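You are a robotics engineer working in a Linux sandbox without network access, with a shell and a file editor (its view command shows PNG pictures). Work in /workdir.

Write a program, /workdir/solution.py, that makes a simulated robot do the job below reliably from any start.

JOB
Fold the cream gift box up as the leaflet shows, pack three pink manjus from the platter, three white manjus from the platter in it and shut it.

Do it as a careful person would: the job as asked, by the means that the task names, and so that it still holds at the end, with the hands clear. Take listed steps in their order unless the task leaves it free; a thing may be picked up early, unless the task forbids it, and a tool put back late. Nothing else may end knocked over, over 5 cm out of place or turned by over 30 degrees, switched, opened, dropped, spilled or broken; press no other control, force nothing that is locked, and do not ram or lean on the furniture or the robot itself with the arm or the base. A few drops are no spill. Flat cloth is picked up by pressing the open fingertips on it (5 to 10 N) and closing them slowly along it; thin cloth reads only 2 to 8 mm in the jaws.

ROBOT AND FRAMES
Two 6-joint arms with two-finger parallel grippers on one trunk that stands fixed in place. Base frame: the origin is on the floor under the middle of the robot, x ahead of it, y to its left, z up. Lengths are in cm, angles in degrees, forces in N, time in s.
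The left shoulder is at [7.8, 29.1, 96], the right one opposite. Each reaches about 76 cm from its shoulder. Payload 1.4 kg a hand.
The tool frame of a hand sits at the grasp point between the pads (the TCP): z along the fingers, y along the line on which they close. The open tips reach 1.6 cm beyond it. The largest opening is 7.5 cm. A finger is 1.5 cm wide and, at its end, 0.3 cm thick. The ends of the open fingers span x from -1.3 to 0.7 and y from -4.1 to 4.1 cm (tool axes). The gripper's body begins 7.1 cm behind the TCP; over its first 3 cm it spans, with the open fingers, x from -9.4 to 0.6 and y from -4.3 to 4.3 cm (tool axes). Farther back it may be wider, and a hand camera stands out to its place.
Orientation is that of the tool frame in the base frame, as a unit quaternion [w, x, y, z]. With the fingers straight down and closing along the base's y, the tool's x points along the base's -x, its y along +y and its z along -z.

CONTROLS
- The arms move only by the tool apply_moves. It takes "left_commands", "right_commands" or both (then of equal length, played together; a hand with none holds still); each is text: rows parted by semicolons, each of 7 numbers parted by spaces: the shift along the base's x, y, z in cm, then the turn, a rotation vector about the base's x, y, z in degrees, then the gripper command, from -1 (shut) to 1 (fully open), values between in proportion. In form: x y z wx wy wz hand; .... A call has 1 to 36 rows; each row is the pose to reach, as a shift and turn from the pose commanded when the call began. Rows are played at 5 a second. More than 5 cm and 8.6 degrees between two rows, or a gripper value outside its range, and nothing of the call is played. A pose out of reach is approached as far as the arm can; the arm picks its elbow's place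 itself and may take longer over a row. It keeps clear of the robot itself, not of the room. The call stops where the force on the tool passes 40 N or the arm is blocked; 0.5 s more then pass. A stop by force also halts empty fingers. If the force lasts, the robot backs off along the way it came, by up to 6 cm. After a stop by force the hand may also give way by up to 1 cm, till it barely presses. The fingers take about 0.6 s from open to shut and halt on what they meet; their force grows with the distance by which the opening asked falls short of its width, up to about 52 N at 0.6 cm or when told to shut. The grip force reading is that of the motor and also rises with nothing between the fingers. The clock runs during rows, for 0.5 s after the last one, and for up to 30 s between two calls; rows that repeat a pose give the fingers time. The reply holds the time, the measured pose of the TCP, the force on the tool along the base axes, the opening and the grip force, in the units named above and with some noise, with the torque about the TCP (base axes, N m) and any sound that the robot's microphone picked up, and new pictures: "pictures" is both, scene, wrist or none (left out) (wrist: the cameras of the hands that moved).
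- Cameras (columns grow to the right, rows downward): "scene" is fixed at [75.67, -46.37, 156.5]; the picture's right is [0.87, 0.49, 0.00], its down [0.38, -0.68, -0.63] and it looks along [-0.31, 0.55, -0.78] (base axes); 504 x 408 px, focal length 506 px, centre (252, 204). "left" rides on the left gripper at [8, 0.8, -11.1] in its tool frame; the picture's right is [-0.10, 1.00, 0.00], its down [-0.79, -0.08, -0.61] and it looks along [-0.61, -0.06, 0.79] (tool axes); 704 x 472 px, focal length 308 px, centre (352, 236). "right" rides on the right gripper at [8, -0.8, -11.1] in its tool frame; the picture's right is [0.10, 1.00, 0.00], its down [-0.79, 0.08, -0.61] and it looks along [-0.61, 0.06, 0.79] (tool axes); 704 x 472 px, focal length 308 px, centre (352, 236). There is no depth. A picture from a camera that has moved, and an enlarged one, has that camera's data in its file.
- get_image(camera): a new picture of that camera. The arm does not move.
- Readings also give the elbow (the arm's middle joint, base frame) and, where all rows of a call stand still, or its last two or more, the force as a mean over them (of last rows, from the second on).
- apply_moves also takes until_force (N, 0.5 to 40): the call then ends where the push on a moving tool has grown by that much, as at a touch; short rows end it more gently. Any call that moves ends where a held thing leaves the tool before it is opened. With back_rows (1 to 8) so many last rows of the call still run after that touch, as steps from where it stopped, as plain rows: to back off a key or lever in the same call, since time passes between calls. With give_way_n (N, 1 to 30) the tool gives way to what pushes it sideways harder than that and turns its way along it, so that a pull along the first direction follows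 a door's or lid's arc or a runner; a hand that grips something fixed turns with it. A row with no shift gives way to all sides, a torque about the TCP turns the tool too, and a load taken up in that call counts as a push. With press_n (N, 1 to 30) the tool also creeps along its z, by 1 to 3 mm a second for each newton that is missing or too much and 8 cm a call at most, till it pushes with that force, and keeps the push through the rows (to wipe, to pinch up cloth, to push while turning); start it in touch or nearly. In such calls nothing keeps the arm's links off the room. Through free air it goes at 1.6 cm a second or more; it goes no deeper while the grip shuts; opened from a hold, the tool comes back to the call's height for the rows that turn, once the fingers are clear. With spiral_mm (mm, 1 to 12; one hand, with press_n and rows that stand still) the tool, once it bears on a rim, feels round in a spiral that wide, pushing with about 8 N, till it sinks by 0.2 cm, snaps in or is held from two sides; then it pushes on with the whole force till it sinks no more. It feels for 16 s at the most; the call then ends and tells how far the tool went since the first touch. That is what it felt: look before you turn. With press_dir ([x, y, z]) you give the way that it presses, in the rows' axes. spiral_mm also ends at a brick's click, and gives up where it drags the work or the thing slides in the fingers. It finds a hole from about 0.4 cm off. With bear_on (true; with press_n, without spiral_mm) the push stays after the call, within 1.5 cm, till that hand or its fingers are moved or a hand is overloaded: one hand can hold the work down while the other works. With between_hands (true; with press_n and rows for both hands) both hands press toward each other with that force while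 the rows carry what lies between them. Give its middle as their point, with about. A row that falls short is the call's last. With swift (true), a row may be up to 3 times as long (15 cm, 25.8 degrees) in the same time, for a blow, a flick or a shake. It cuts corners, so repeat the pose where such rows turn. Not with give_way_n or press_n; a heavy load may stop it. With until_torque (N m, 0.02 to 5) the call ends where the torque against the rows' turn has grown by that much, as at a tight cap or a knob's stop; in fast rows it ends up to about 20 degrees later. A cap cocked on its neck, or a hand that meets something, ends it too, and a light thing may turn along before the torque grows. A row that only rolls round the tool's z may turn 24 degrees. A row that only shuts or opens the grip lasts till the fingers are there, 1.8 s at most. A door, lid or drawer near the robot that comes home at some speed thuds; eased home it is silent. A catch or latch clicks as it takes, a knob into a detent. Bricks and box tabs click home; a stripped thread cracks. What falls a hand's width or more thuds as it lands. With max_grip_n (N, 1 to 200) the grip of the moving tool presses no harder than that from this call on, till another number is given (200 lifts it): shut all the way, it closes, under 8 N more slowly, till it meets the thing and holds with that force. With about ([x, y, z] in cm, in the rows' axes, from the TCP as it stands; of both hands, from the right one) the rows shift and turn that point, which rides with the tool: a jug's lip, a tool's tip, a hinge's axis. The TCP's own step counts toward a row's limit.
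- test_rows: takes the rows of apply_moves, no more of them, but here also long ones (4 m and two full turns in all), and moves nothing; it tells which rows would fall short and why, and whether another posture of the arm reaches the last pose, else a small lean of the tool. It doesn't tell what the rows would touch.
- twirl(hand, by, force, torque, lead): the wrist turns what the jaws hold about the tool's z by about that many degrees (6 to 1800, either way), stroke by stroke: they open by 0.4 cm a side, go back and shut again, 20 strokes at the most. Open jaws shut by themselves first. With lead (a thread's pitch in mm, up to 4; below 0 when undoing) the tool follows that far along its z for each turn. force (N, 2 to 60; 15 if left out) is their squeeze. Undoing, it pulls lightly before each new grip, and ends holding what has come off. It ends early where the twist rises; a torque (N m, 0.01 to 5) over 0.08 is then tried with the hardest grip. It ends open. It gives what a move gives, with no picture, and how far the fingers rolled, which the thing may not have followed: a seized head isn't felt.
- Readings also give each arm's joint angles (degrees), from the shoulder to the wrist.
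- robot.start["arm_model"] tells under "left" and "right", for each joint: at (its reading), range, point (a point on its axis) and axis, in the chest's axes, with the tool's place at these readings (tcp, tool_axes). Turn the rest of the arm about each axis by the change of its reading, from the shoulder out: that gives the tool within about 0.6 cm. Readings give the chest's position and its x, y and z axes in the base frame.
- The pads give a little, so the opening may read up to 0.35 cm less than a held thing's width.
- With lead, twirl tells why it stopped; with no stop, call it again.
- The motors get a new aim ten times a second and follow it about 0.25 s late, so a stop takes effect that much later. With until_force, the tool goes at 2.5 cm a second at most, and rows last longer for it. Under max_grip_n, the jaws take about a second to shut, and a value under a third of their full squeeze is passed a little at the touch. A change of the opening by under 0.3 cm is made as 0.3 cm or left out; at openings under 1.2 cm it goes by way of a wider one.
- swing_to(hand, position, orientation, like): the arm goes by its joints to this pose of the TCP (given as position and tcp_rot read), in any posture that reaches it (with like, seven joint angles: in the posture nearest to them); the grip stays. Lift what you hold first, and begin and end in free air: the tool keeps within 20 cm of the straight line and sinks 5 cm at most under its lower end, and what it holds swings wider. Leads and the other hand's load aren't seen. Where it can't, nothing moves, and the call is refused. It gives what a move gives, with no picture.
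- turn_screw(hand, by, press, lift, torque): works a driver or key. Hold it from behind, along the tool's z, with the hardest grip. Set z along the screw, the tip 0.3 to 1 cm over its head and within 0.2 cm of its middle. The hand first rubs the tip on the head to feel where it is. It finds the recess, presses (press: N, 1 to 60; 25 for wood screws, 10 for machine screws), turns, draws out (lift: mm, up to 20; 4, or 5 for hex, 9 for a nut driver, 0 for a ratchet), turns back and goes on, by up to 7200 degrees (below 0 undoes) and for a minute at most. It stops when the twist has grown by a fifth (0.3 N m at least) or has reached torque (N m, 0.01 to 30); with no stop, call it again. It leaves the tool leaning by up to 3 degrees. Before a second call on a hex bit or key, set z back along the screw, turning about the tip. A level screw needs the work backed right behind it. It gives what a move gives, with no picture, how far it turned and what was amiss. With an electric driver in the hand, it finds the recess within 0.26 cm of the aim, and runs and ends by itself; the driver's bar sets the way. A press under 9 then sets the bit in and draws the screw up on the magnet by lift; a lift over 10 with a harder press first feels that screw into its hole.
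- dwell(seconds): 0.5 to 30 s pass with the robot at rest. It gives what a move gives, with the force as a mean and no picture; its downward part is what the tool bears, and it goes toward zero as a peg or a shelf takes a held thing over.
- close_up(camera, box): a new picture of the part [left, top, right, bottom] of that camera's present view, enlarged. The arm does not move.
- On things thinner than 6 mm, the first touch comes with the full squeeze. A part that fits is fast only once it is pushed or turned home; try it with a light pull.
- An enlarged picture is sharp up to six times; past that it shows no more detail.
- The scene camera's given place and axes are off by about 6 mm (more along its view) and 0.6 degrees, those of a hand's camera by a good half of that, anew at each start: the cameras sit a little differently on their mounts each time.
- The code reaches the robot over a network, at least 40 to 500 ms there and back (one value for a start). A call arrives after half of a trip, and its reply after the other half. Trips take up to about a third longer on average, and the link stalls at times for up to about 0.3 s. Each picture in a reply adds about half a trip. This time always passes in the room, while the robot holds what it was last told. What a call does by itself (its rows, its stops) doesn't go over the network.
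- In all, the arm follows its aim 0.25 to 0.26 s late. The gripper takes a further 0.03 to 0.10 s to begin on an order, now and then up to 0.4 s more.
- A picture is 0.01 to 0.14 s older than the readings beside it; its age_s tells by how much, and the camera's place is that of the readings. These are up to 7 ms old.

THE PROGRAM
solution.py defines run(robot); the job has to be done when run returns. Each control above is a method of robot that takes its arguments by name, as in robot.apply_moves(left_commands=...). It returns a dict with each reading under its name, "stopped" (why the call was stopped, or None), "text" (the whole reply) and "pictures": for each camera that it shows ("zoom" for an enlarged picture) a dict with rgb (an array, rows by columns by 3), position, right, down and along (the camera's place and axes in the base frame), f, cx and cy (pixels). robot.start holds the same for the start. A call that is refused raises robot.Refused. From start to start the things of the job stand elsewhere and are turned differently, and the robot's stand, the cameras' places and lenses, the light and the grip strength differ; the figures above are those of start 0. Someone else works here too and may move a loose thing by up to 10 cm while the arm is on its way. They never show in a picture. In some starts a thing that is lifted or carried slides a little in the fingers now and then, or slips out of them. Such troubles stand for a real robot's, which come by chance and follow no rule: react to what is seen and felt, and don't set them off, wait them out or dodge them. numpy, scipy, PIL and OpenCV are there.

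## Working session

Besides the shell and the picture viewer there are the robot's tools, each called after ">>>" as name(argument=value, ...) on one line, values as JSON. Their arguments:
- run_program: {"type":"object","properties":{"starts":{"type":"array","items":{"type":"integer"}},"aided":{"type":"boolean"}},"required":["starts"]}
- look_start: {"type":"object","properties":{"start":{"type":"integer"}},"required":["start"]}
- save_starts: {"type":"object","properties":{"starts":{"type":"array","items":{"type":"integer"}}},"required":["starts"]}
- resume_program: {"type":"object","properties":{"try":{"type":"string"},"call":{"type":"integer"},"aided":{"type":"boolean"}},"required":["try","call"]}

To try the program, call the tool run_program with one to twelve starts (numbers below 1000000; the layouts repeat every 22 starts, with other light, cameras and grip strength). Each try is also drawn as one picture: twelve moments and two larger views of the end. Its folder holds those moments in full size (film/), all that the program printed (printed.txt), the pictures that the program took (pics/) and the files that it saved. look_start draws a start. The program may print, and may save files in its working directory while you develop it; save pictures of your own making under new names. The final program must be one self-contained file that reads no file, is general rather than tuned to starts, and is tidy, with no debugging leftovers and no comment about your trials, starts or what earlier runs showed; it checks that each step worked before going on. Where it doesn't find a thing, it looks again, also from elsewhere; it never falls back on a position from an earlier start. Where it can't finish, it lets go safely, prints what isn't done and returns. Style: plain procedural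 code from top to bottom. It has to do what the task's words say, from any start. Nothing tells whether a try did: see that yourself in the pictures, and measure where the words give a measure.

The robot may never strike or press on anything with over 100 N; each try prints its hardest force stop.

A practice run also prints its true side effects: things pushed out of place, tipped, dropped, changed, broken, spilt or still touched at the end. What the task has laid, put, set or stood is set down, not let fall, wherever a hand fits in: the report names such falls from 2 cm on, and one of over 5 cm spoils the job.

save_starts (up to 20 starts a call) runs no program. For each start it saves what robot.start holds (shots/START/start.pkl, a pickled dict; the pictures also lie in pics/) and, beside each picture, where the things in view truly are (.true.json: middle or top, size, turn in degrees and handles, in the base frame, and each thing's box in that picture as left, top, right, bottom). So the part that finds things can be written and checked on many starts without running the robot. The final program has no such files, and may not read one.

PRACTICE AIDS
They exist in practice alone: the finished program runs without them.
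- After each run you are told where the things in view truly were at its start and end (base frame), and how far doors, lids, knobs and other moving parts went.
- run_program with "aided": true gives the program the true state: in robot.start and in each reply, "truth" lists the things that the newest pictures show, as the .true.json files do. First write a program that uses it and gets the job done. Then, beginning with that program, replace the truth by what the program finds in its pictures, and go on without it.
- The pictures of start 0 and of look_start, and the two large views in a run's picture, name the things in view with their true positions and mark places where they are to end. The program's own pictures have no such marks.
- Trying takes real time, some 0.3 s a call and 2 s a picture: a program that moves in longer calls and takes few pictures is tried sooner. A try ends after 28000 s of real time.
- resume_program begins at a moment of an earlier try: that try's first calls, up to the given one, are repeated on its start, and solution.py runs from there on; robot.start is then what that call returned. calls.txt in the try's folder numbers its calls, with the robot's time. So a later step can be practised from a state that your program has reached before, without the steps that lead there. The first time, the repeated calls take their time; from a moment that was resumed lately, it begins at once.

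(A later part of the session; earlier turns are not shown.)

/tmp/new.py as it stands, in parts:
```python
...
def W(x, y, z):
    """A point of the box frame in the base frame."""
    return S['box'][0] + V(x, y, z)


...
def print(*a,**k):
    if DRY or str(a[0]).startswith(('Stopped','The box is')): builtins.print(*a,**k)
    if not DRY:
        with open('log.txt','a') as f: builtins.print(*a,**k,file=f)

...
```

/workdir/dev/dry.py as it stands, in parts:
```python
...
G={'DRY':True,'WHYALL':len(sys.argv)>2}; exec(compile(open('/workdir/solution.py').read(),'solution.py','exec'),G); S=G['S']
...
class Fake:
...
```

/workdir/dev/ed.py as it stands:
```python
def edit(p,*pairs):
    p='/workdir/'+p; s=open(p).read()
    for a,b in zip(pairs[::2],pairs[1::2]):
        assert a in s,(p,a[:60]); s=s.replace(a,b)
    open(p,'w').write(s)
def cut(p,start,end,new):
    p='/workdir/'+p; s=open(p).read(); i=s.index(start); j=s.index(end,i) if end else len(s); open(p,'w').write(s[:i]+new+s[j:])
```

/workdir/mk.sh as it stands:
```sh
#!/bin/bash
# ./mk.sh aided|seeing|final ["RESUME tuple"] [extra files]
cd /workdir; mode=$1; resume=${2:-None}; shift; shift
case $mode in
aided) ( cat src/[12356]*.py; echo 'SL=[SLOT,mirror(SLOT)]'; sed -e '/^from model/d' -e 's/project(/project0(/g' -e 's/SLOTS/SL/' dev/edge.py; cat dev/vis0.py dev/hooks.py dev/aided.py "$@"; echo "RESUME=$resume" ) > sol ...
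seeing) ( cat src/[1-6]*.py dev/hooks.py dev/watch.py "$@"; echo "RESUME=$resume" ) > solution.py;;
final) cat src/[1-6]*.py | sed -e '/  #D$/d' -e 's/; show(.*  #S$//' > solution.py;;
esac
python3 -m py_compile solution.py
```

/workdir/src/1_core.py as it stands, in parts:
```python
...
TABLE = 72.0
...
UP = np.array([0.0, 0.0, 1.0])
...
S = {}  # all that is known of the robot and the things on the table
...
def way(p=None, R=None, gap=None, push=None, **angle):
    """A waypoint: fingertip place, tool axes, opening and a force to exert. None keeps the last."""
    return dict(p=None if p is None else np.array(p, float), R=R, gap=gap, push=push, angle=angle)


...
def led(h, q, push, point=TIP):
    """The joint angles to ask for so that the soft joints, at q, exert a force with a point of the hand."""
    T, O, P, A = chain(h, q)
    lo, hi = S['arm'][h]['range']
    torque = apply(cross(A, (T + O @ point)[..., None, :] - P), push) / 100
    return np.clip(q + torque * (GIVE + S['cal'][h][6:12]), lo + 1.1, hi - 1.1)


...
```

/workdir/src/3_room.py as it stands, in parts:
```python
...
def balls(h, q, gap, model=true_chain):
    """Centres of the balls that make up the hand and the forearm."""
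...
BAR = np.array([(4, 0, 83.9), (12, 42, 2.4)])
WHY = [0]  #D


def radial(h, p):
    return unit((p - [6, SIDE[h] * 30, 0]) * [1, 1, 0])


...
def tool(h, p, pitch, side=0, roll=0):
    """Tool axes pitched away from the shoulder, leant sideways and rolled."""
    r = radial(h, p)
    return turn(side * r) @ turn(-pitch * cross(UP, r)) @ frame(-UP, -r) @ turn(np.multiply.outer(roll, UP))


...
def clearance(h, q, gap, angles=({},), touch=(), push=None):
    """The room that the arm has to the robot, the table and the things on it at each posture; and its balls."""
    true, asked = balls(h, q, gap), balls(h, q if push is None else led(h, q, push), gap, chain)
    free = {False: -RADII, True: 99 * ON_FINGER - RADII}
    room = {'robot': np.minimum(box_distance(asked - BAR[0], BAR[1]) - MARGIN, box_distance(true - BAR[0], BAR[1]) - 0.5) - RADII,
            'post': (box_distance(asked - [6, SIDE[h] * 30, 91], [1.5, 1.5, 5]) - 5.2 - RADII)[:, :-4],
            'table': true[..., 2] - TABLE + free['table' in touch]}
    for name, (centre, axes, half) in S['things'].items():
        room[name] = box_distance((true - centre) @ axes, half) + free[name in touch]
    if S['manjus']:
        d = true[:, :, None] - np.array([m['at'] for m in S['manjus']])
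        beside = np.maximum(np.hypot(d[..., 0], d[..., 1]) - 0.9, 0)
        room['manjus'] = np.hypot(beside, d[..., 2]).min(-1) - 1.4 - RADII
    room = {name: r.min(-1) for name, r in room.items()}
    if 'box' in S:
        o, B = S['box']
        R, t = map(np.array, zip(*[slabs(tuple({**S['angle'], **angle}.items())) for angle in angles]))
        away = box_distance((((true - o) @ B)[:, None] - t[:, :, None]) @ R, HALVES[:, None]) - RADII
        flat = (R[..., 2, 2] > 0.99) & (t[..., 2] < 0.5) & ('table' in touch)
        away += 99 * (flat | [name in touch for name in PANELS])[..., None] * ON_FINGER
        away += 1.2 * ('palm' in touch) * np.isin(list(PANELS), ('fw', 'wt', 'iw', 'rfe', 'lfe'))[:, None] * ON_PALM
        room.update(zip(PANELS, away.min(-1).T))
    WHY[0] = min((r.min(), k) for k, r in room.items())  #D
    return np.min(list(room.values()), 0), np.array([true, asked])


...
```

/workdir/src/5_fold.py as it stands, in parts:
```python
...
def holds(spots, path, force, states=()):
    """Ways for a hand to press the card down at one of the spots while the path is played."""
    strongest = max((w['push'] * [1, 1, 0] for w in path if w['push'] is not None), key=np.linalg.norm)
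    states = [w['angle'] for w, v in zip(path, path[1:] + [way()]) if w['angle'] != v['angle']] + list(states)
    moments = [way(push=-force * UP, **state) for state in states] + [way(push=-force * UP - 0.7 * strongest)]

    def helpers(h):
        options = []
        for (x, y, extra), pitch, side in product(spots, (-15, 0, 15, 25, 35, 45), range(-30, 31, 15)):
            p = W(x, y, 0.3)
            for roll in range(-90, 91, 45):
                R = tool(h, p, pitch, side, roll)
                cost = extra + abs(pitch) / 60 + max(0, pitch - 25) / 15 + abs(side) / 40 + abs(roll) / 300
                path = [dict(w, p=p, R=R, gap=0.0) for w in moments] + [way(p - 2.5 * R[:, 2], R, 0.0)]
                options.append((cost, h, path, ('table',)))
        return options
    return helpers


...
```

```bash
cd /workdir; cat dev/t6.py; cat dev/dry.py; cat dev/load.py; cat dev/alldry.sh; sed -n '/^def find_bounds/,$p' src/4_see.py
```

```text
"""t6.py start : which hands/costs the planner finds for ops at several work poses"""
import sys,re
src=open('/workdir/dev/dry.py').read().replace("t=time.time(); G['run']","#")
args=sys.argv[2:]; sys.argv=sys.argv[:2]; exec(src)
import builtins
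G['begin'](Fake()); G['note'](st); _p=G['print']; G['print']=lambda *a,**k:None; G['survey']()
class Got(Exception): pass
def dbg(what,*o): raise Got(' '.join(f"{a['hand'][0]}{a['cost']:.1f}/{a['room']:.1f}" for a in o)+' ap%.1f'%G['apart'](o[0]['balls'],o[1]['balls'][:,-3:]).min())
G['debug']=dbg
base=dict(ls=82,rs=84); ears=dict(base,lfe=92,rfe=92,lbe=95,rbe=95)
ops0=[('rf2',dict(base,rfe=56),lambda:G['fold_ear']('rfe',150)),('rf3',dict(base,rfe=80),lambda:G['fold_ear']('rfe',156)),('rb2',dict(base,rbe=58),lambda:G['fold_ear']('rbe',160)),('lb2',dict(base,lbe=80),lambda:G['fold_ear']('lbe',160)),('lf2',dict(base,lfe=62),lambda:G['fold_ear']('lfe',150)),('lfe',base,lambda:G['fold_ear']('lfe',150)),('rfe',dict(base,lfe=92),lambda:G['fold_ear']('rfe',150)),('lbe',dict(base,lfe=92,rfe=92),lambda:G['fold_ear']('lbe',154)),('rbe',dict(ears,rbe=0),lambda:G['fold_ear']('rbe',154)),
 ('nl',dict(ears,ls=72),lambda:G['fold_up']('ls',94)),('nr',dict(ears,rs=75),lambda:G['fold_up']('rs',94)),('lift',ears,G['lift_front']),('raise',dict(ears,fw=12),G['raise_front']),('roll',dict(ears,fw=26,wt=3,iw=53),G['roll_front'])]
import os
ops=[o for o in ops0 if o[0] in os.environ.get('OPS',o[0])]
for a in args:
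    u,v=map(float,a.split(',')); out=''
    for name,ang,f in ops:
        S['box']=G['BEARING']@[u,v,72],G['BEARING']; S['angle']=dict(ang)
        try: f()
        except Got as g: out+=f' {name}:{g};'
        except G['Trouble'] as g: out+=f' {name}:NONE;'
    print(a,out)
"""dry run: python3 dry.py start [why]  (solution.py with a perfect kinematic robot)"""
import sys,os,pickle,json,numpy as np,time
os.makedirs('/tmp/dry',exist_ok=True); os.chdir('/tmp/dry')
G={'DRY':True,'WHYALL':len(sys.argv)>2}; exec(compile(open('/workdir/solution.py').read(),'solution.py','exec'),G); S=G['S']
k=int(sys.argv[1]) if len(sys.argv)>1 else 0
st=pickle.load(open(f'/workdir/shots/{k}/start.pkl','rb'))
st['truth']=json.load(open(f'/workdir/shots/{k}/pics/000_scene.true.json'))['things']
class Fake:
    start=st; Refused=RuntimeError
    def __getattr__(s,n): return lambda **k: dict({a:b for a,b in st.items() if a!='truth'},text='',stopped=None)
_play=G['play']
def play(rows,hold=0,**o):
    _play(rows,hold,**o); r=S['reply']=dict(S['reply'])
    for h in G['HANDS']:
        r[h+'_joint angles']=list(np.insert(S['aim'][h],2,0)); r[h+'_finger_gap']=S['grip'][h] or (4.4 if S['angle'].get('bw',0)>10 else 0.9)
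G['play']=play; G['joints']=lambda h:S['aim'][h]
_d=G['call']
def call(n,**k):
    r=S['reply']; out=_d(n,**k); S['reply']=r; S['clicks']+=2; return out
G['call']=call
t=time.time(); G['run'](Fake()); print('dry done',k,G['D']['n'],'calls',round(time.time()-t),'s')
import sys,os,pickle,glob,numpy as np,cv2
os.makedirs('/tmp/dry',exist_ok=True); os.chdir('/tmp/dry')
G={'DRY':False}; src=''.join(open(f).read() for f in sorted(glob.glob('/workdir/src/[1-6]*.py'))); exec(compile(src,'src','exec'),G); S=G['S']
G['seen']=G['seen_food']=G['debug']=G['show']=lambda *a,**k:None
def full(v):
    v=dict(v); v['tone']=cv2.GaussianBlur(np.log(v['rgb'][..., ::2] + np.float32(20)), (0, 0), 0.8); return v
np.set_printoptions(precision=2, suppress=True, linewidth=200)
#!/bin/bash
# alldry.sh starts... : dry runs, two at a time; prints troubles and the last line
cd /workdir/dev; printf '%s\n' "$@" | xargs -P2 -I{} sh -c 'OMP_NUM_THREADS=1 python3 dry.py {} > /tmp/d{}.txt 2>&1'
for k in "$@"; do echo "$k: $(grep -c 'move the box' /tmp/d$k.txt) moves, $(grep -c 'move the platter' /tmp/d$k.txt) platter, $(grep -c 'ear' /tmp/d$k.txt) ears; $(tail -2 /tmp/d$k.txt | head -1 | cut -c1-100)"; grep -h 'Trying\|lack\|While' /tmp/d$k.txt | sort | uniq -c | cut -c1-120; grep -h 'ap-' /tmp/d$k.txt | cut -c1-140; done
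def find_bounds():
    """Note how far the box may go: back to the leaflet that leans behind the blank, and forward to the table's edge."""
    u, v, _ = (corners_of(S['box']) @ BEARING).T
    S['back'] = v.max()
    axes = BEARING @ turn([-15, 0, 0])
    S['things']['leaflet'] = BEARING @ [u.mean(), v.max() + 1.5, TABLE] + 20 * axes[:, 1], axes, np.array([40, 20, 32.0])
    view, ahead = scene_view(), v.min() - np.arange(1, 20, 0.5)
    strips = np.array([[(x, y, TABLE) for x in u.mean() + np.arange(40)] for y in ahead]) @ BEARING.T
    change = np.abs(sample(view, 'tone', strips[2:]) - sample(view, 'tone', strips[:-2])).max(-1)
    edge = np.flatnonzero(np.median(change, 1) > 0.15)
    S['front'] = ahead[edge[0] + 1] if len(edge) else v.min()


def survey():
    """Find the things, and measure the errors of the arms and the cameras on the flat blank."""
    pictures = S['robot'].start['pictures']
    camera = view_of(pictures['scene'], *given(pictures['scene']))
    S['mounts'] = {h: [] for h in HANDS}
    for h in HANDS:
        note_mount(h, pictures[h])
    for attempt in range(4):
        S['scene'] = {key: camera[key] for key in ('axes', 'eye', 'size', 'f', 'centre')}
        try:
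            S['box'] = find_blank(attempt % 2)[0]
            find_food()
            find_bounds()
            views = {h: views_of_blank(h) for h in HANDS}
            (o, B), view = find_blank(attempt % 2)
            if np.abs(corners_of((o, B)) - corners_of(S['box'])).max() > 0.8 or min(map(len, views.values())) < 4:
                raise Trouble('the hands have too few good views of the blank')
            S['box'], misfit = calibrate(views)
            spin = S['box'][1] @ B.T
            view = dict(view, axes=spin @ view['axes'], eye=S['box'][0] + spin @ (view['eye'] - o))
            view, fit = fit_camera(view, S['box'])
            print('   calibrated', round(misfit, 2), round(fit, 2), np.round([v['fit'] for v in D['cal']], 2)); dump('cal', D.pop('cal'))  #D
            if misfit < 2 and fit > 0.6:
                S['scene'].update(axes=view['axes'], eye=view['eye'])
                find_food()
                find_bounds()
                look()  #D
                return
        except Trouble as trouble:
            print('Looking round: %s' % trouble)
            withdraw()
    raise Trouble('the things could not be found and measured')
```

```bash
cd /workdir; cat > /tmp/e.py <<'E'
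from ed import *
edit('src/5_fold.py',
"""    moments = [way(push=-force * UP, **state) for state in states] + [way(push=-force * UP - 0.7 * strongest)]
""","""    moments = [way(push=np.zeros(3), **state) for state in states] + [way(push=-0.7 * strongest)]
""",
"""            p = W(x, y, 0.3)
            for roll in range(-90, 91, 45):
                R = tool(h, p, pitch, side, roll)
                cost = extra + abs(pitch) / 60 + max(0, pitch - 25) / 15 + abs(side) / 40 + abs(roll) / 300
                path = [dict(w, p=p, R=R, gap=0.0) for w in moments] + [way(p - 2.5 * R[:, 2], R, 0.0)]
""","""            p = W(x, y, 0.3)
            load = force * (max(0, pitch - 15) / 150 * radial(h, p) - UP)
            for roll in range(-90, 91, 45):
                R = tool(h, p, pitch, side, roll)
                cost = extra + abs(pitch) / 60 + max(0, pitch - 25) / 15 + abs(side) / 40 + abs(roll) / 300
                path = [dict(w, p=p, R=R, gap=0.0, push=load + w['push']) for w in moments] + [way(p - 2.5 * R[:, 2], R, 0.0)]
""")
edit('src/3_room.py',
"""    true, asked = balls(h, q, gap), balls(h, q if push is None else led(h, q, push), gap, chain)
""","""    sent = q if push is None else led(h, q, push)
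    true, asked = balls(h, q, gap), balls(h, sent, gap, chain)
""",
"""            'table': true[..., 2] - TABLE + free['table' in touch]}
""","""            'table': true[..., 2] - TABLE + free['table' in touch],
            'strain': MOST_LEAD - np.abs(sent - q)}
""",
"""WHY = [0]  #D
""","""MOST_LEAD = 99.0  # a joint that trails its command by more counts as blocked
WHY = [0]  #D
""")
E
cd dev; PYTHONPATH=. python3 /tmp/e.py; cd ..; ./mk.sh seeing
cat > dev/t7.py <<'E'
"""t7.py start u,v[,yaw].. : lid folds at several work poses with joint leads"""
import sys,re
src=open('/workdir/dev/dry.py').read().replace("t=time.time(); G['run']","#")
args=sys.argv[2:]; sys.argv=sys.argv[:2]; exec(src)
G['begin'](Fake()); G['note'](st); _p=G['print']; G['print']=lambda *a,**k:None; G['survey']()
class Got(Exception): pass
def dbg(what,a,b):
    o,B=S['box']; s=''
    for x in (a,b): s+=f" {x['hand'][0]}c{x['cost']:.1f}/{x['why'][1]}{x['room']:.1f} {(B.T@(x['path'][0]['p']-o)).round(0)[:2]}"
    h=b['hand']; w=b['path'][0]; q=G['posture'](h,w['p'],w['R'])
    L=[G['led'](h,q,f)-q for f in (w['push'][2]*G['UP'],w['push'],b['path'][-2]['push'])]
    lag=[np.linalg.norm(G['chain'](h,q+l)[0]-G['chain'](h,q)[0]) for l in L]
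    raise Got(re.sub(' +',' ',s+f" z{(B.T@w['R'][:,2]).round(1)[:2]} ap{G['apart'](a['balls'],b['balls'][:,-3:]).min():.1f} lead{np.abs(L).max(1).round(0)} {L[2].round(0)} lag{np.round(lag)}").replace('. ',' ').replace('.]',']'))
G['debug']=dbg
tray=dict(ls=90,rs=90,lfe=90,rfe=90,lbe=92,rbe=88,fw=90,wt=80,iw=100)
ops=[('lf',tray,lambda:G['fold_up']('lf',113)),('rlw',dict(tray,lf=66),lambda:G['fold_up']('rlw',151)),('llw',dict(tray,lf=66,rlw=92),lambda:G['fold_up']('llw',151))]
ops=[o for o in ops if o[0] in os.environ.get('OPS',o[0]).split()]
for a in args:
    u,v,yaw=(list(map(float,a.split(',')))+[0])[:3]
    for name,ang,f in ops:
        S['box']=G['BEARING']@[u,v,72],G['turn']([0,0,yaw])@G['BEARING']; S['angle']=dict(ang)
        try: f()
        except Got as g: print(a,name,g)
        except G['Trouble'] as g: print(a,name,'NONE')
E
cd dev; (OPS=rlw python3 t7.py 7 9.5,28 9.5,25 9.5,23 12,25 9.5,31.5 12,31.5 14,31.5 > /tmp/a.txt &  OPS=rlw python3 t7.py 7 9,28,-10 7,28,-20 5,28,-30 7,25,-20 9,31.5,-20 8,31.5,-30 > /tmp/b.txt; wait); cat /tmp/a.txt /tmp/b.txt
```

```text
9.5,28 rlw  lc0.0/lf1.5 [12 19] rc2.5/lbe1.5 [-4 17] z[-0 0.7] ap0.5 lead[18 13 17] [-4 9 5 17 4 -1] lag[21 18 21]
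9.5,25 rlw  lc0.0/lf1.5 [12 19] rc1.6/robot0.4 [-7 17] z[-0 0.6] ap0.8 lead[13 10 14] [-3 9 5 14 4 -1] lag[18 16 19]
9.5,23 rlw  lc0.0/lf1.5 [12 19] rc1.6/robot0.5 [-7 17] z[-0 0.6] ap0.7 lead[13 10 15] [-3 9 5 15 4 -1] lag[17 16 18]
12,25 rlw  lc0.0/manjus1.5 [12 19] rc1.8/lbe0.4 [-4 17] z[0 0.6] ap-0.1 lead[14 10 15] [-3 9 5 15 0 2] lag[18 16 18]
9.5,31.5 rlw  lc2.0/rs1.5 [12 19] rc2.5/lbe0.2 [-4 15] z[-0 0.7] ap0.3 lead[18 13 17] [-4 9 5 17 4 -1] lag[22 19 21]
12,31.5 rlw NONE
14,31.5 rlw NONE
9,28,-10 rlw  lc0.0/manjus1.5 [12 19] rc1.8/lbe0.0 [-4 15] z[-0.1 0.6] ap0.1 lead[14 10 16] [-3 9 5 16 -0 2] lag[18 17 20]
7,28,-20 rlw  lc0.0/manjus1.5 [12 19] rc2.8/robot0.4 [-5 20] z[-0.1 0.8] ap0.4 lead[17 13 19] [-3 10 6 19 -0 1] lag[21 18 22]
5,28,-30 rlw  lc0.0/manjus1.5 [12 19] rc2.0/lbe-0.1 [-2 15] z[-0.1 0.7] ap-0.3 lead[12 10 17] [-2 9 6 17 -3 1] lag[17 15 19]
7,25,-20 rlw  lc0.0/manjus1.5 [12 19] rc2.0/lbe0.7 [-5 17] z[-0 0.7] ap0.9 lead[12 10 16] [-3 9 5 16 -2 1] lag[17 16 19]
9,31.5,-20 rlw NONE
8,31.5,-30 rlw NONE
```

```bash
cd /workdir; cat dev/x_block.py; cat runs/081*/log.txt | cut -c1-170 | tail -30
```

```text
def fold_tray():
    h='right'
    for y,pitch,roll,steps,rate_ in ((19,45,0,[30],2),(19,45,90,[30],2),(19,45,90,[10,14,17,20,23,26,29],2),(0,20,0,[36],2),(0,20,0,[36],1),(0,20,0,[36],6),(0,20,0,[15,22,27,31,35],2),(-9,0,0,[36],2),(-9,0,0,[36],4)):
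        p=W(-4,y,0.3); R=tool(h,p,pitch,0,roll)
        try:
            travel(h,p-2.5*R[:,2],R,0.0)
        except Trouble as t: print(t); continue
        move(speed=0.7,**{h:way(p)})
        q=S['aim'][h].copy(); f0=0; print('--',y,pitch,roll,rate_,round(from_shoulder(h,p)))
        for F in steps:
            fs=np.linspace(f0,F,int(np.ceil((F-f0)/rate_))+1)[1:]
            try:
                rows=[(q,0.0,-f*UP) for f in fs]; cmds=list(asked({h:rows})); play({h:rows}); f0=F
                print('ok',F,'dq',(S['sent'][h]-np.array(S['reply'][h+'_joint angles'])[JOINTS]).round(0),end=' '); show('',[h])
            except Stop as t:
                n=int(re.search(r'row (\d+)',str(t)).group(1)); c=cmds[n-1][h]
                print('row',n,'of',len(cmds),'F',c['push'][2].round(0),'dq',(c['sent']-q).round(0),'lag',np.linalg.norm(c['command'][0]-chain(h,q)[0]).round(1),end=' '); show('',[h]); break
        move(**{h:way(push=np.zeros(3))}); move(**{h:way(p+8*UP,R)}); reset_command(h)
    raise Done()
class Done(Exception): pass
_run=run
def run(robot):
    try: _run(robot)
    except Done: pass
   @ 46 cpu 13 wall 77
the right hand cannot reach [42.2 34.5 74.1]
the right hand cannot reach [42.2 34.5 74.1]
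the right hand cannot reach [42.2 34.5 74.1]
-- 0 20 0 2 58
   # 49 stopped in row 18 (right hand): the arm was blocked (hand on something outside); the commanded pose is now the measured one
row 18 of 18 F -36.0 dq [ 0. 17.  8. 16. -1. -0.] lag 25.7 [49] R [-4.9 0.5 0.5] e[0. 0. 0.] F[3. -5. 2.] g0.0  box[1.1 0.9]0
   off right [1.08 1.58 2.06]
   reset right [0.16 0.64 1.63]
-- 0 20 0 1 58
   # 55 stopped in row 36 (right hand): the arm was blocked (hand on something outside); the commanded pose is now the measured one
row 36 of 36 F -36.0 dq [ 0. 17.  8. 16.  0.  0.] lag 25.7 [55] R [-4.6 0.6 0.3] e[0. 0. 0.] F[3. -5. 2.] g0.0  box[1.1 0.9]0
   off right [1.18 2.01 2.49]
   reset right [0.19 0.4  0.9 ]
-- 0 20 0 6 58
   # 61 stopped in row 6 (right hand): the arm was blocked (hand on something outside); the commanded pose is now the measured one
row 6 of 6 F -36.0 dq [ 0. 17.  8. 16. -0.  0.] lag 25.7 [61] R [-4.9 0.7 0.4] e[0. 0. 0.] F[2. -4. 3.] g0.0  box[1.  0.9]0
   off right [1.15 1.89 1.6 ]
   reset right [-0.1  -0.14 -0.98]
-- 0 20 0 2 58
ok 15 dq [-0.  7.  4.  6.  0.  0.] [67] R [-4.3 -0.5 -0.2] e[-0.3 -0.5 -0.5] F[-0. 1. 16.] g0.0  box[1.1 0.8]0
ok 22 dq [-0. 10.  5.  9.  0.  0.] [68] R [-4.4 -0.8 -0.5] e[-0.4 -0.8 -0.8] F[-1. -1. 23.] g0.0  box[1.1 0.8]0
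ok 27 dq [-0. 12.  4. 13.  1.  0.] [69] R [-4.4 -1.2 -1.2] e[-0.4 -1.2 -1.5] F[-2. 4. 27.] g0.0  box[1.1 0.8]0
ok 31 dq [-0. 13.  7. 13.  1.  0.] [70] R [-4.6 -1.3 -1.4] e[-0.6 -1.3 -1.7] F[-2. 5. 31.] g0.0  box[1.1 0.8]0
   # 71 stopped in row 2 (right hand): the arm was blocked (hand on something outside); the commanded pose is now the measured one
row 2 of 2 F -35.0 dq [ 0. 16.  8. 15.  0.  0.] lag 25.0 [71] R [-4.8 0.6 0.6] e[0. 0. 0.] F[3. -5. 2.] g0.0  box[1.1 0.8]0
   off right [1.11 1.89 3.55]
   reset right [0.   0.32 0.49]
the right hand cannot reach [23.2 16.3 74.8]
the right hand cannot reach [23.2 16.3 74.8]
```

```bash
cd /workdir; cat > /tmp/e.py <<'E'
from ed import *
edit('src/3_room.py',
"""    sent = q if push is None else led(h, q, push)
    true, asked = balls(h, q, gap), balls(h, sent, gap, chain)
""",
"""    true, asked = balls(h, q, gap), balls(h, q if push is None else led(h, q, push), gap, chain)
""",
"""            'table': true[..., 2] - TABLE + free['table' in touch],
            'strain': MOST_LEAD - np.abs(sent - q)}
""",
"""            'table': true[..., 2] - TABLE + free['table' in touch]}
""",
"""MOST_LEAD = 99.0  # a joint that trails its command by more counts as blocked
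""","")
E
cd dev; PYTHONPATH=. python3 /tmp/e.py; cd ..; ./mk.sh seeing; cd dev; (python3 t7.py 7 9.5,28 9.5,26.5 9.5,25 > /tmp/a.txt &  python3 t7.py 20 11,26.5 8,26.5 11,25 > /tmp/b.txt; wait); cat /tmp/a.txt /tmp/b.txt
```

```text
9.5,28 lf  lc0.0/leaflet1.5 [-3 29] rc1.6/rbe0.3 [-0 17] z[-0.1 0.6] ap-0.2 lead[17 14 8] [-1 7 3 5 8 -1] lag[21 19 13]
9.5,28 rlw  lc0.0/lf1.5 [12 19] rc2.5/lbe1.5 [-4 17] z[-0 0.7] ap0.5 lead[18 13 17] [-4 9 5 17 4 -1] lag[21 18 21]
9.5,28 llw  lc0.0/lf1.5 [-12 19] rc1.4/rlw1.5 [ 2 17] z[-0.1 0.6] ap2.0 lead[15 11 9] [ 4 8 4 9 -5 -0] lag[19 17 16]
9.5,26.5 lf  lc0.0/lf1.5 [ 3 29] rc0.7/lbe1.2 [-3 17] z[-0.1 0.4] ap1.0 lead[13 11 8] [-1 8 4 1 -3 0] lag[18 17 12]
9.5,26.5 rlw  lc0.0/lf1.5 [12 19] rc1.6/lbe1.5 [-4 15] z[0 0.6] ap1.1 lead[13 10 14] [-3 9 5 14 4 -1] lag[18 16 18]
9.5,26.5 llw  lc0.0/lf1.5 [-12 19] rc1.4/rlw1.2 [ 5 20] z[-0.1 0.6] ap2.2 lead[15 11 10] [ 4 8 4 10 -5 -0] lag[19 17 17]
9.5,25 lf  lc0.0/lf1.5 [ 6 29] rc0.7/lbe1.2 [ 0 18] z[-0.1 0.4] ap1.3 lead[13 11 7] [-1 7 3 1 -3 0] lag[17 16 11]
9.5,25 rlw  lc0.0/lf1.5 [12 19] rc1.6/robot0.4 [-7 17] z[-0 0.6] ap0.8 lead[13 10 14] [-3 9 5 14 4 -1] lag[18 16 19]
9.5,25 llw  lc0.0/robot1.5 [-12 19] rc0.6/rlw1.4 [ 4 18] z[-0.1 0.4] ap0.9 lead[10 8 8] [ 3 8 4 6 -5 0] lag[15 14 14]
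11,26.5 lf  lc0.0/lf1.5 [ 3 29] rc0.7/lbe1.2 [-3 18] z[-0.1 0.4] ap1.2 lead[13 11 8] [-1 8 3 1 -3 0] lag[18 17 12]
11,26.5 rlw  lc0.0/lf1.5 [12 19] rc2.3/robot0.1 [-7 20] z[0.2 0.7] ap0.1 lead[18 15 19] [-4 10 6 19 5 -3] lag[22 20 22]
11,26.5 llw  lc0.0/lf1.5 [-12 19] rc1.4/rlw1.2 [ 4 19] z[-0.1 0.6] ap2.1 lead[15 11 10] [ 4 8 4 10 -5 -0] lag[19 17 17]
8,26.5 lf  lc0.0/lf1.5 [ 6 29] rc0.7/lbe1.2 [ 0 18] z[-0.1 0.4] ap1.2 lead[13 11 8] [-1 8 3 1 -3 0] lag[18 17 12]
8,26.5 rlw  lc0.0/lf1.5 [12 19] rc1.6/robot1.2 [-4 15] z[-0 0.6] ap1.0 lead[13 10 14] [-3 9 5 14 4 -1] lag[18 16 19]
8,26.5 llw  lc0.0/robot1.5 [-12 19] rc1.4/rlw1.2 [ 4 19] z[-0.1 0.6] ap2.3 lead[15 11 10] [ 4 9 4 10 -5 -0] lag[19 17 17]
11,25 lf  lc0.0/lf1.5 [ 3 29] rc0.7/lbe1.2 [-3 18] z[-0.1 0.4] ap1.1 lead[13 11 7] [-1 7 3 1 -3 0] lag[18 17 11]
11,25 rlw  lc0.0/lf1.5 [12 19] rc1.6/robot1.4 [-7 17] z[0 0.6] ap0.7 lead[13 10 14] [-3 9 5 14 4 -1] lag[18 16 19]
11,25 llw  lc0.0/lf1.5 [-12 19] rc0.6/rlw1.4 [ 4 17] z[-0.1 0.4] ap0.9 lead[10 8 8] [ 3 8 4 7 -5 0] lag[15 14 14]
```

```bash
cd /workdir; for k in 4 9; do echo == $k; grep -v '   @\|food\|off \|reset ' runs/080_start$k/log.txt | awk '/left side/{f=1} f' | cut -c1-200 | head -9; done; grep -v '   @\|food\|off \|reset ' runs/080_start9/log.txt | awk '/roll the front/{f=1} f' | cut -c1-200 | head -44
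```

```text
== 4
 > fold the left side l c0.3 robot2.0 p[-13. 4. 3.] z[0.1 -0. ] r c0.6 robot4.8 p[6. 2. 0.] z[-0.1 0.4] ap2.8
Trying to raise a side: the left hand is held up
 = [61] look u9.1 v39.1 -50 q0.98 e[0.1 0.1] 1 rs-0 ls10
 > fold the left side l c0.4 robot2.0 p[-13. 4. 4.] z[0.2 -0. ] r c0.6 robot5.2 p[3. 2. 0.] z[-0.1 0.4] ap1.2
[69] over L [-5.6 4. 2.5] e[-0.2 0. 0.1] F[-5. -1. 9.] g3.8 lfe=-8 ls=139 lbe=-8 box[0.1 0.4]1
 = [75] look u9.1 v39.1 -50 q0.94 e[0. 0.1] 1 rs-0 ls83
 > move the box l c0.0 lbe1.5 p[-11. 3. 7.] z[0. 0.] 
[81] moved L [-2.8 -0.5 3.3] e[-0.2 -0.2 -0.1] F[-1. 0. 0.] g0.2 lfe=-1 ls=90 lbe=-1 box[ 7.5 -2. ]5
 = [84] look u16.3 v36.1 -45 q0.95 e[ 0.1 -0. ] 0
== 9
 > fold the left side l c0.2 robot2.1 p[-13. 2. 3.] z[0.1 0. ] r c0.9 rs5.5 p[6. 3. 0.] z[-0.3 0.4] ap2.0
Trying to raise a side: the left hand is held up
 = [61] look u14.2 v36.9 -45 q0.99 e[-0. -0.] 1 rs0 ls4
 > fold the left side l c0.3 robot1.9 p[-13. 2. 3.] z[0.1 0. ] r c1.2 rs5.5 p[6. 3. 0.] z[-0.3 0.4] ap2.1
[69] up L [-10.2 2.4 3.4] e[0.9 0.4 0.3] F[-11. -1. 2.] g6.6 ls=42 box[0.2 1.1]1
[72] over L [-5.4 2.4 2.6] e[0. 0.4 0.2] F[-5. -2. 9.] g3.9 lfe=-7 ls=138 lbe=-7 box[0.2 1.1]1
 = [78] look u14.2 v36.9 -45 q0.94 e[0. 0.] 1 rs0 ls82
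 > move the box l c0.0 lbe1.5 p[-11. 3. 7.] z[0. 0.] 
[84] moved L [-7.6 1.9 3.3] e[0.2 -0.3 -0.1] F[-1. -1. 0.] g0.2 lfe=-1 ls=89 lbe=-1 box[2.7 0.5]1
 > roll the front r c0.0 wt1.6 p[-4. -16. 8.] z[0. 0.2] l c1.4 rbe1.4 p[-0. 6. 0.] z[0.2 -0.5] ap2.8
[237] raised R [-3.9 -9.4 7.8] e[-0.1 -0.3 -0.3] F[-0. -3. 1.] g4.7 fw=67 wt=5 iw=64 box[0.3 1.2]1
[241] roll 168 R [-3.8 -7.8 5.9] e[-0. -0.1 -0.3] F[-0. -2. 1.] g5.8 fw=74 wt=9 iw=87 box[0.3 1.2]1
[242] roll 187 R [-3.8 -7. 4.9] e[-0. 0.1 -0.1] F[0. -3. 4.] g5.8 fw=81 iw=94 box[0.3 1.2]1
[244] roll 205 R [-3.9 -6.1 4.2] e[-0.1 0.4 0.1] F[-1. -1. 4.] g4.4 fw=86 iw=101 box[0.3 1.2]1
[245] roll 220 R [-3.9 -6.3 3.4] e[-0.1 -0. -0. ] F[-1. -1. 5.] g3.4 lfe=90 fw=89 ls=84 wt=10 iw=117 box[0.3 1.2]1
[246] close R [-4. -6.7 2.9] e[-0.2 -0.3 -0. ] F[-1. -2. 12.] g2.7 wt=15 iw=122 box[0.3 1.2]1
[247] close R [-4.1 -6.7 2.6] e[-0.3 -0.2 0. ] F[-1. 2. 16.] g2.6 ls=85 wt=20 box[0.3 1.2]1
[248] pinch R [-4.1 -7.4 2.7] e[-0.3 -0.2 0.4] F[0. 1. 5.] g0.8 fw=91 ls=87 wt=54 iw=124 box[0.3 1.2]1
[249] tipped R [-4. -7.1 3. ] e[-0.2 0.2 0.7] F[0. 0. 2.] g0.9 wt=57 iw=121 box[0.3 1.2]1
   # 250 stopped in row 8 (right hand): the arm was blocked; the commanded pose is now the measured one
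[251] relaxed R [-4.2 -6.9 3.5] e[-0.4 0.4 1.2] F[3. 3. 6.] g0.9 wt=60 iw=118 box[0.2 1.4]1
[252] seat R [-3.8 -7.4 -0.1] e[0. -0.1 -2.4] F[-1. 4. 8.] g0.9  box[0.2 1.4]1
[253] pinch R [-3.8 -7.2 0.2] e[0. 0. -2.1] F[-0. 3. -1.] g0.9  box[0.2 1.4]1
[254] seat R [-3.6 -6.2 2.8] e[0.2 1. 0.5] F[2. 3. -10.] g1.6 wt=55 bw=8 box[0.2 1.4]-0
[255] pinch R [-4.1 -8.3 0.6] e[-0.3 -1. -1.7] F[0. -1. -0.] g0.8 wt=62 bw=1 box[-0.   0.2]-0
[256] seat R [-3.9 -7.4 2.8] e[-0.1 -0.1 0.5] F[2. 0. -8.] g1.3 wt=58 bw=8 box[0.1 0.3]-0
[257] pinch R [-4.1 -8.5 0.8] e[-0.3 -1.2 -1.5] F[0. -1. 0.] g0.8 wt=62 bw=2 box[-0.1 -0. ]-1
[258] seat R [-4. -7.3 3.5] e[-0.2 -0.1 1.2] F[0. -2. -8.] g1.4 wt=55 bw=10 box[-0.1  0.1]-1
[259] pinch R [-4.2 -8.6 0.9] e[-0.4 -1.3 -1.4] F[-1. -2. 2.] g0.8 wt=62 bw=2 box[-0.1 -0.2]-1
[260] seat R [-4.1 -7.7 3.1] e[-0.3 -0.4 0.8] F[1. -2. -8.] g1.2 wt=58 bw=8 box[-0.1 -0.1]-1
Trying to lock the front wall: the tabs do not click
 = [270] look u21.4 v36.1 -46 q0.69 e[ 0.1 -0.1] 1 lfe14/88 fw52 wt48 iw115
 = [272] look u21.4 v36.1 -46 q0.72 e[ 0.1 -0.1] 1 lfe12/88 fw53 wt41 iw116
 > roll the front r c0.0 wt1.6 p[-4. -10. 6.] z[0. 0.] l c0.9 lbe0.7 p[-3. 4. 0.] z[0.1 -0.2] ap0.6
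[279] raised R [-4.1 -7.8 5. ] e[-0.3 0.3 2.8] F[2. -3. 12.] g2.7 lfe=111 fw=73 ls=90 wt=37 iw=78 bw=0 box[0.3 1.2]1
[284] roll 220 R [-3.8 -7.2 4.6] e[-0. -0.9 1.2] F[1. -5. 16.] g3.4 lfe=104 fw=77 box[0.3 1.2]1
[285] close R [-4.1 -7.2 4.6] e[-0.3 -0.8 1.7] F[-0. -4. 18.] g3.3 lfe=102 fw=78 ls=89 wt=32 iw=83 box[0.3 1.2]1
[286] close R [-4.2 -7.3 4.5] e[-0.4 -0.7 1.8] F[0. -2. 22.] g3.3 lfe=100 box[0.3 1.2]1
[287] close R [-4.2 -7.5 4.2] e[-0.4 -0.7 1.9] F[1. -2. 25.] g3.3  box[0.3 1.2]1
Trying to lock the front wall: the right hand is held up
 = [295] look u21.4 v36.1 -46 q0.84 e[ 0.1 -0.1] 1 rfe84 lfe84 fw19 wt9 iw96
 > move the box l c0.0 base2.9 p[-11. 3. 7.] z[0. 0.] 
[301] moved L [-10.1 4. 3.3] e[-0.2 0.2 -0.1] F[-0. -1. 0.] g0.2 lfe=83 fw=16 iw=72 box[0.3 2.4]1
 = [304] look u21.4 v37.3 -45 q0.83 e[ 0.1 -0. ] 0
 > roll the front r c0.3 wt1.6 p[-4. -14. 7.] z[-0. 0.2] l c1.5 rbe1.5 p[0. 6. 0.] z[0.2 -0.5] ap2.9
[311] raised R [-3.8 -9.2 5. ] e[-0. -1.2 0.2] F[-0. -4. 4.] g5.4 lfe=109 fw=54 ls=85 wt=38 iw=81 box[0.3 1.2]0
[316] roll 220 R [-3.8 -8. 4.7] e[-0. -1.7 1.3] F[1. -7. 19.] g3.4 lfe=126 fw=57 ls=89 wt=39 iw=82 box[0.3 1.2]0
[317] close R [-4.4 -6.9 4.7] e[-0.6 -0.5 1.8] F[1. -3. 19.] g0.3 lfe=117 box[0.3 1.2]0
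[318] close R [-4.2 -6.8 4.6] e[-0.4 -0.2 2. ] F[1. -1. 22.] g0.0 lfe=113 fw=56 box[0.3 1.2]0
[319] close R [-4.2 -7. 4.4] e[-0.4 -0.2 2. ] F[-1. -1. 26.] g0.0  box[0.3 1.2]0
[320] pinch R [-4. -6.6 4.9] e[-0.2 0.6 2.6] F[2. -0. 14.] g0.0 lfe=110 box[0.3 1.2]0
[321] seat R [-4.2 -7. 4.5] e[-0.4 0.2 2.2] F[-0. 2. 24.] g0.0 lfe=108 box[0.3 1.2]0
[322] pinch R [-4. -6.6 4.9] e[-0.2 0.6 2.6] F[1. -1. 13.] g0.0 lfe=106 box[0.3 1.2]0
```

```bash
cd /workdir; for k in 2 3 4 7 16 18 20; do echo == $k; grep -v '   @\|food\|off \|reset ' runs/080_start$k/log.txt | awk '/roll 220/{f=1} f&&/ look /{print; exit} f' | grep -v 'roll 220' | sed -e 's/; the commanded.*//' -e 's/ box\[.*//' | cut -c1-120; done
```

```text
== 2
[234] close R [-3.9 -6.4 3.1] e[-0.1 -0.1 0.2] F[-1. -1. 12.] g2.6 wt=14 iw=123
[235] close R [-3.9 -6.6 2.6] e[-0.1 -0.1 -0. ] F[-0. -3. 16.] g2.3 wt=21 iw=126 fw=90 ls=86
[236] pinch R [-3.9 -7.2 2.7] e[-0.1 0.1 0.4] F[0. 0. 5.] g0.8 wt=55 iw=124 ls=88
[237] tipped R [-4. -7.1 2.9] e[-0.2 0.1 0.6] F[-3. -3. 3.] g0.9 wt=58 iw=121
   # 238 heard: click, click
   # 238 stopped in row 8 (right hand): the arm was blocked
 = [249] look u21.4 v39.0 -45 q0.86 e[ 0. -0.] -0 rfe87 lfe87 fw90 wt55/79 iw115
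== 3
[240] close R [-3.8 -6.2 3.5] e[0. 0.2 0.6] F[-1. 1. 15.] g3.0 wt=12 iw=116 ls=83
[241] close R [-3.7 -6.4 3. ] e[0.1 0.2 0.4] F[-1. -2. 16.] g2.8 wt=18 iw=118 ls=84
[242] close R [-3.7 -6.6 2.5] e[0.1 0.1 0.1] F[-0. -1. 18.] g2.4 wt=29 ls=86
[243] pinch R [-3.6 -7.2 2.1] e[0.2 0. -0.2] F[-0. 2. 4.] g0.8 wt=57 iw=122 ls=88
[244] tipped R [-4. -7.3 2.3] e[-0.2 -0. 0. ] F[-3. -3. 3.] g0.9 wt=59 iw=120
   # 245 heard: click, click
   # 245 stopped in row 7 (right hand): the arm was blocked
 = [256] look u21.5 v39.0 -45 q0.81 e[-0. 0.] 0 rfe84 lfe86/90 fw80 wt64/81 iw115
== 4
[247] close R [-3.8 -6.5 2.6] e[0. -0.1 -0.3] F[-1. -2. 11.] g2.6 iw=126 wt=16 fw=90 ls=86
[248] pinch R [-3.8 -7.2 2.5] e[0. 0.1 0.2] F[-0. -1. 7.] g0.8 iw=124 wt=55 ls=87
[249] tipped R [-3.9 -7.2 2.7] e[-0.1 0.1 0.4] F[-3. -3. 4.] g0.9 iw=121 wt=58
   # 250 heard: click, click
   # 250 stopped in row 7 (right hand): the arm was blocked
 = [261] look u21.3 v38.9 -44 q0.82 e[0.1 0. ] 0 lfe87 fw91 wt37 iw117
== 7
[263] close R [3.5 -6.3 3.4] e[-0.3 0. 0.5] F[-1. -0. 12.] g2.7 fw=90 wt=12 iw=120
[264] close R [3.3 -6.5 3. ] e[-0.5 0. 0.4] F[-1. -1. 15.] g2.5 wt=17 iw=121 rs=85
[265] close R [3.3 -6.8 2.3] e[-0.5 -0.1 -0. ] F[-2. -0. 16.] g2.1 wt=30 iw=123 rs=86
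[266] pinch R [3.6 -7.2 2.2] e[-0.2 0.1 -0.1] F[-1. 5. 5.] g0.8 wt=56 rs=88
[267] tipped R [3.7 -7.2 2.5] e[-0.1 0. 0.2] F[3. -3. 3.] g0.9 wt=59 iw=120
   # 268 heard: click, click
   # 268 stopped in row 7 (right hand): the arm was blocked
 = [280] look u17.0 v37.0 -46 q0.81 e[-0. 0.] -0 lfe86/90 fw91 wt51 iw116
== 16
[233] close R [-3.7 -6.3 2.4] e[0.1 0.1 -0.6] F[-1. 1. 9.] g2.5 fw=90 wt=20 iw=129
[234] pinch R [-3.8 -7.1 2.1] e[0. 0.1 -0.2] F[-1. 0. 4.] g0.8 wt=55 iw=124 ls=88
[235] tipped R [-3.9 -7.1 2.4] e[-0.1 0.1 0.1] F[-3. -2. 3.] g0.9 wt=59 iw=120
   # 236 stopped in row 7 (right hand): the arm was blocked
[237] relaxed R [-3.7 -7.2 2.5] e[0.1 0.1 0.2] F[-2. 4. 4.] g0.9 wt=69 iw=111
[238] seat R [-3.3 -7.3 1.8] e[0.5 -0. -0.5] F[1. 1. 2.] g0.9 wt=66 iw=114
[239] pinch R [-3.3 -7.2 1.8] e[0.5 0. -0.5] F[2. 2. 5.] g0.9 
[240] tipped R [-3.5 -7.3 2. ] e[0.3 -0.1 -0.3] F[-3. -2. 6.] g0.9 
   # 241 heard: click, click
   # 241 stopped in row 9 (right hand): the arm was blocked
 = [252] look u22.7 v38.8 -44 q0.68 e[-0.1 -0. ] -0 lfe100/90 fw83 wt67/87 iw114
== 18
[276] close R [-3.6 -6.5 2.4] e[0.2 -0.1 -0.5] F[-1. -1. 11.] g2.4 iw=130 wt=18 fw=90
[277] pinch R [-3.6 -7.2 2.3] e[0.2 0.1 -0. ] F[-0. -0. 5.] g0.8 iw=123 wt=56 ls=88
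[278] tipped R [-3.9 -7.1 2.5] e[-0.1 0.1 0.2] F[-2. -3. 3.] g0.9 iw=120 wt=58
   # 279 heard: click, click
   # 279 stopped in row 8 (right hand): the arm was blocked
 = [290] look u19.6 v39.3 -45 q0.79 e[ 0. -0.1] 0 lfe85/90 fw90 wt46/84 iw116
== 20
[306] close R [-3.9 -6.6 2.6] e[-0.1 -0.2 -0.3] F[0. -2. 12.] g2.6 fw=90 wt=15 iw=127 ls=86
[307] pinch R [-4. -7.1 2.7] e[-0.2 0.2 0.4] F[-1. 1. 8.] g1.1 wt=48 iw=124 ls=87
[308] tipped R [-3.8 -7. 2.8] e[-0. 0.2 0.5] F[-1. -4. 3.] g0.9 wt=56 iw=121
   # 309 heard: click, click
   # 309 stopped in row 8 (right hand): the arm was blocked
 = [320] look u16.7 v40.0 -44 q0.84 e[ 0. -0.1] -1 lfe85/90 fw90 wt51/79 iw116
```

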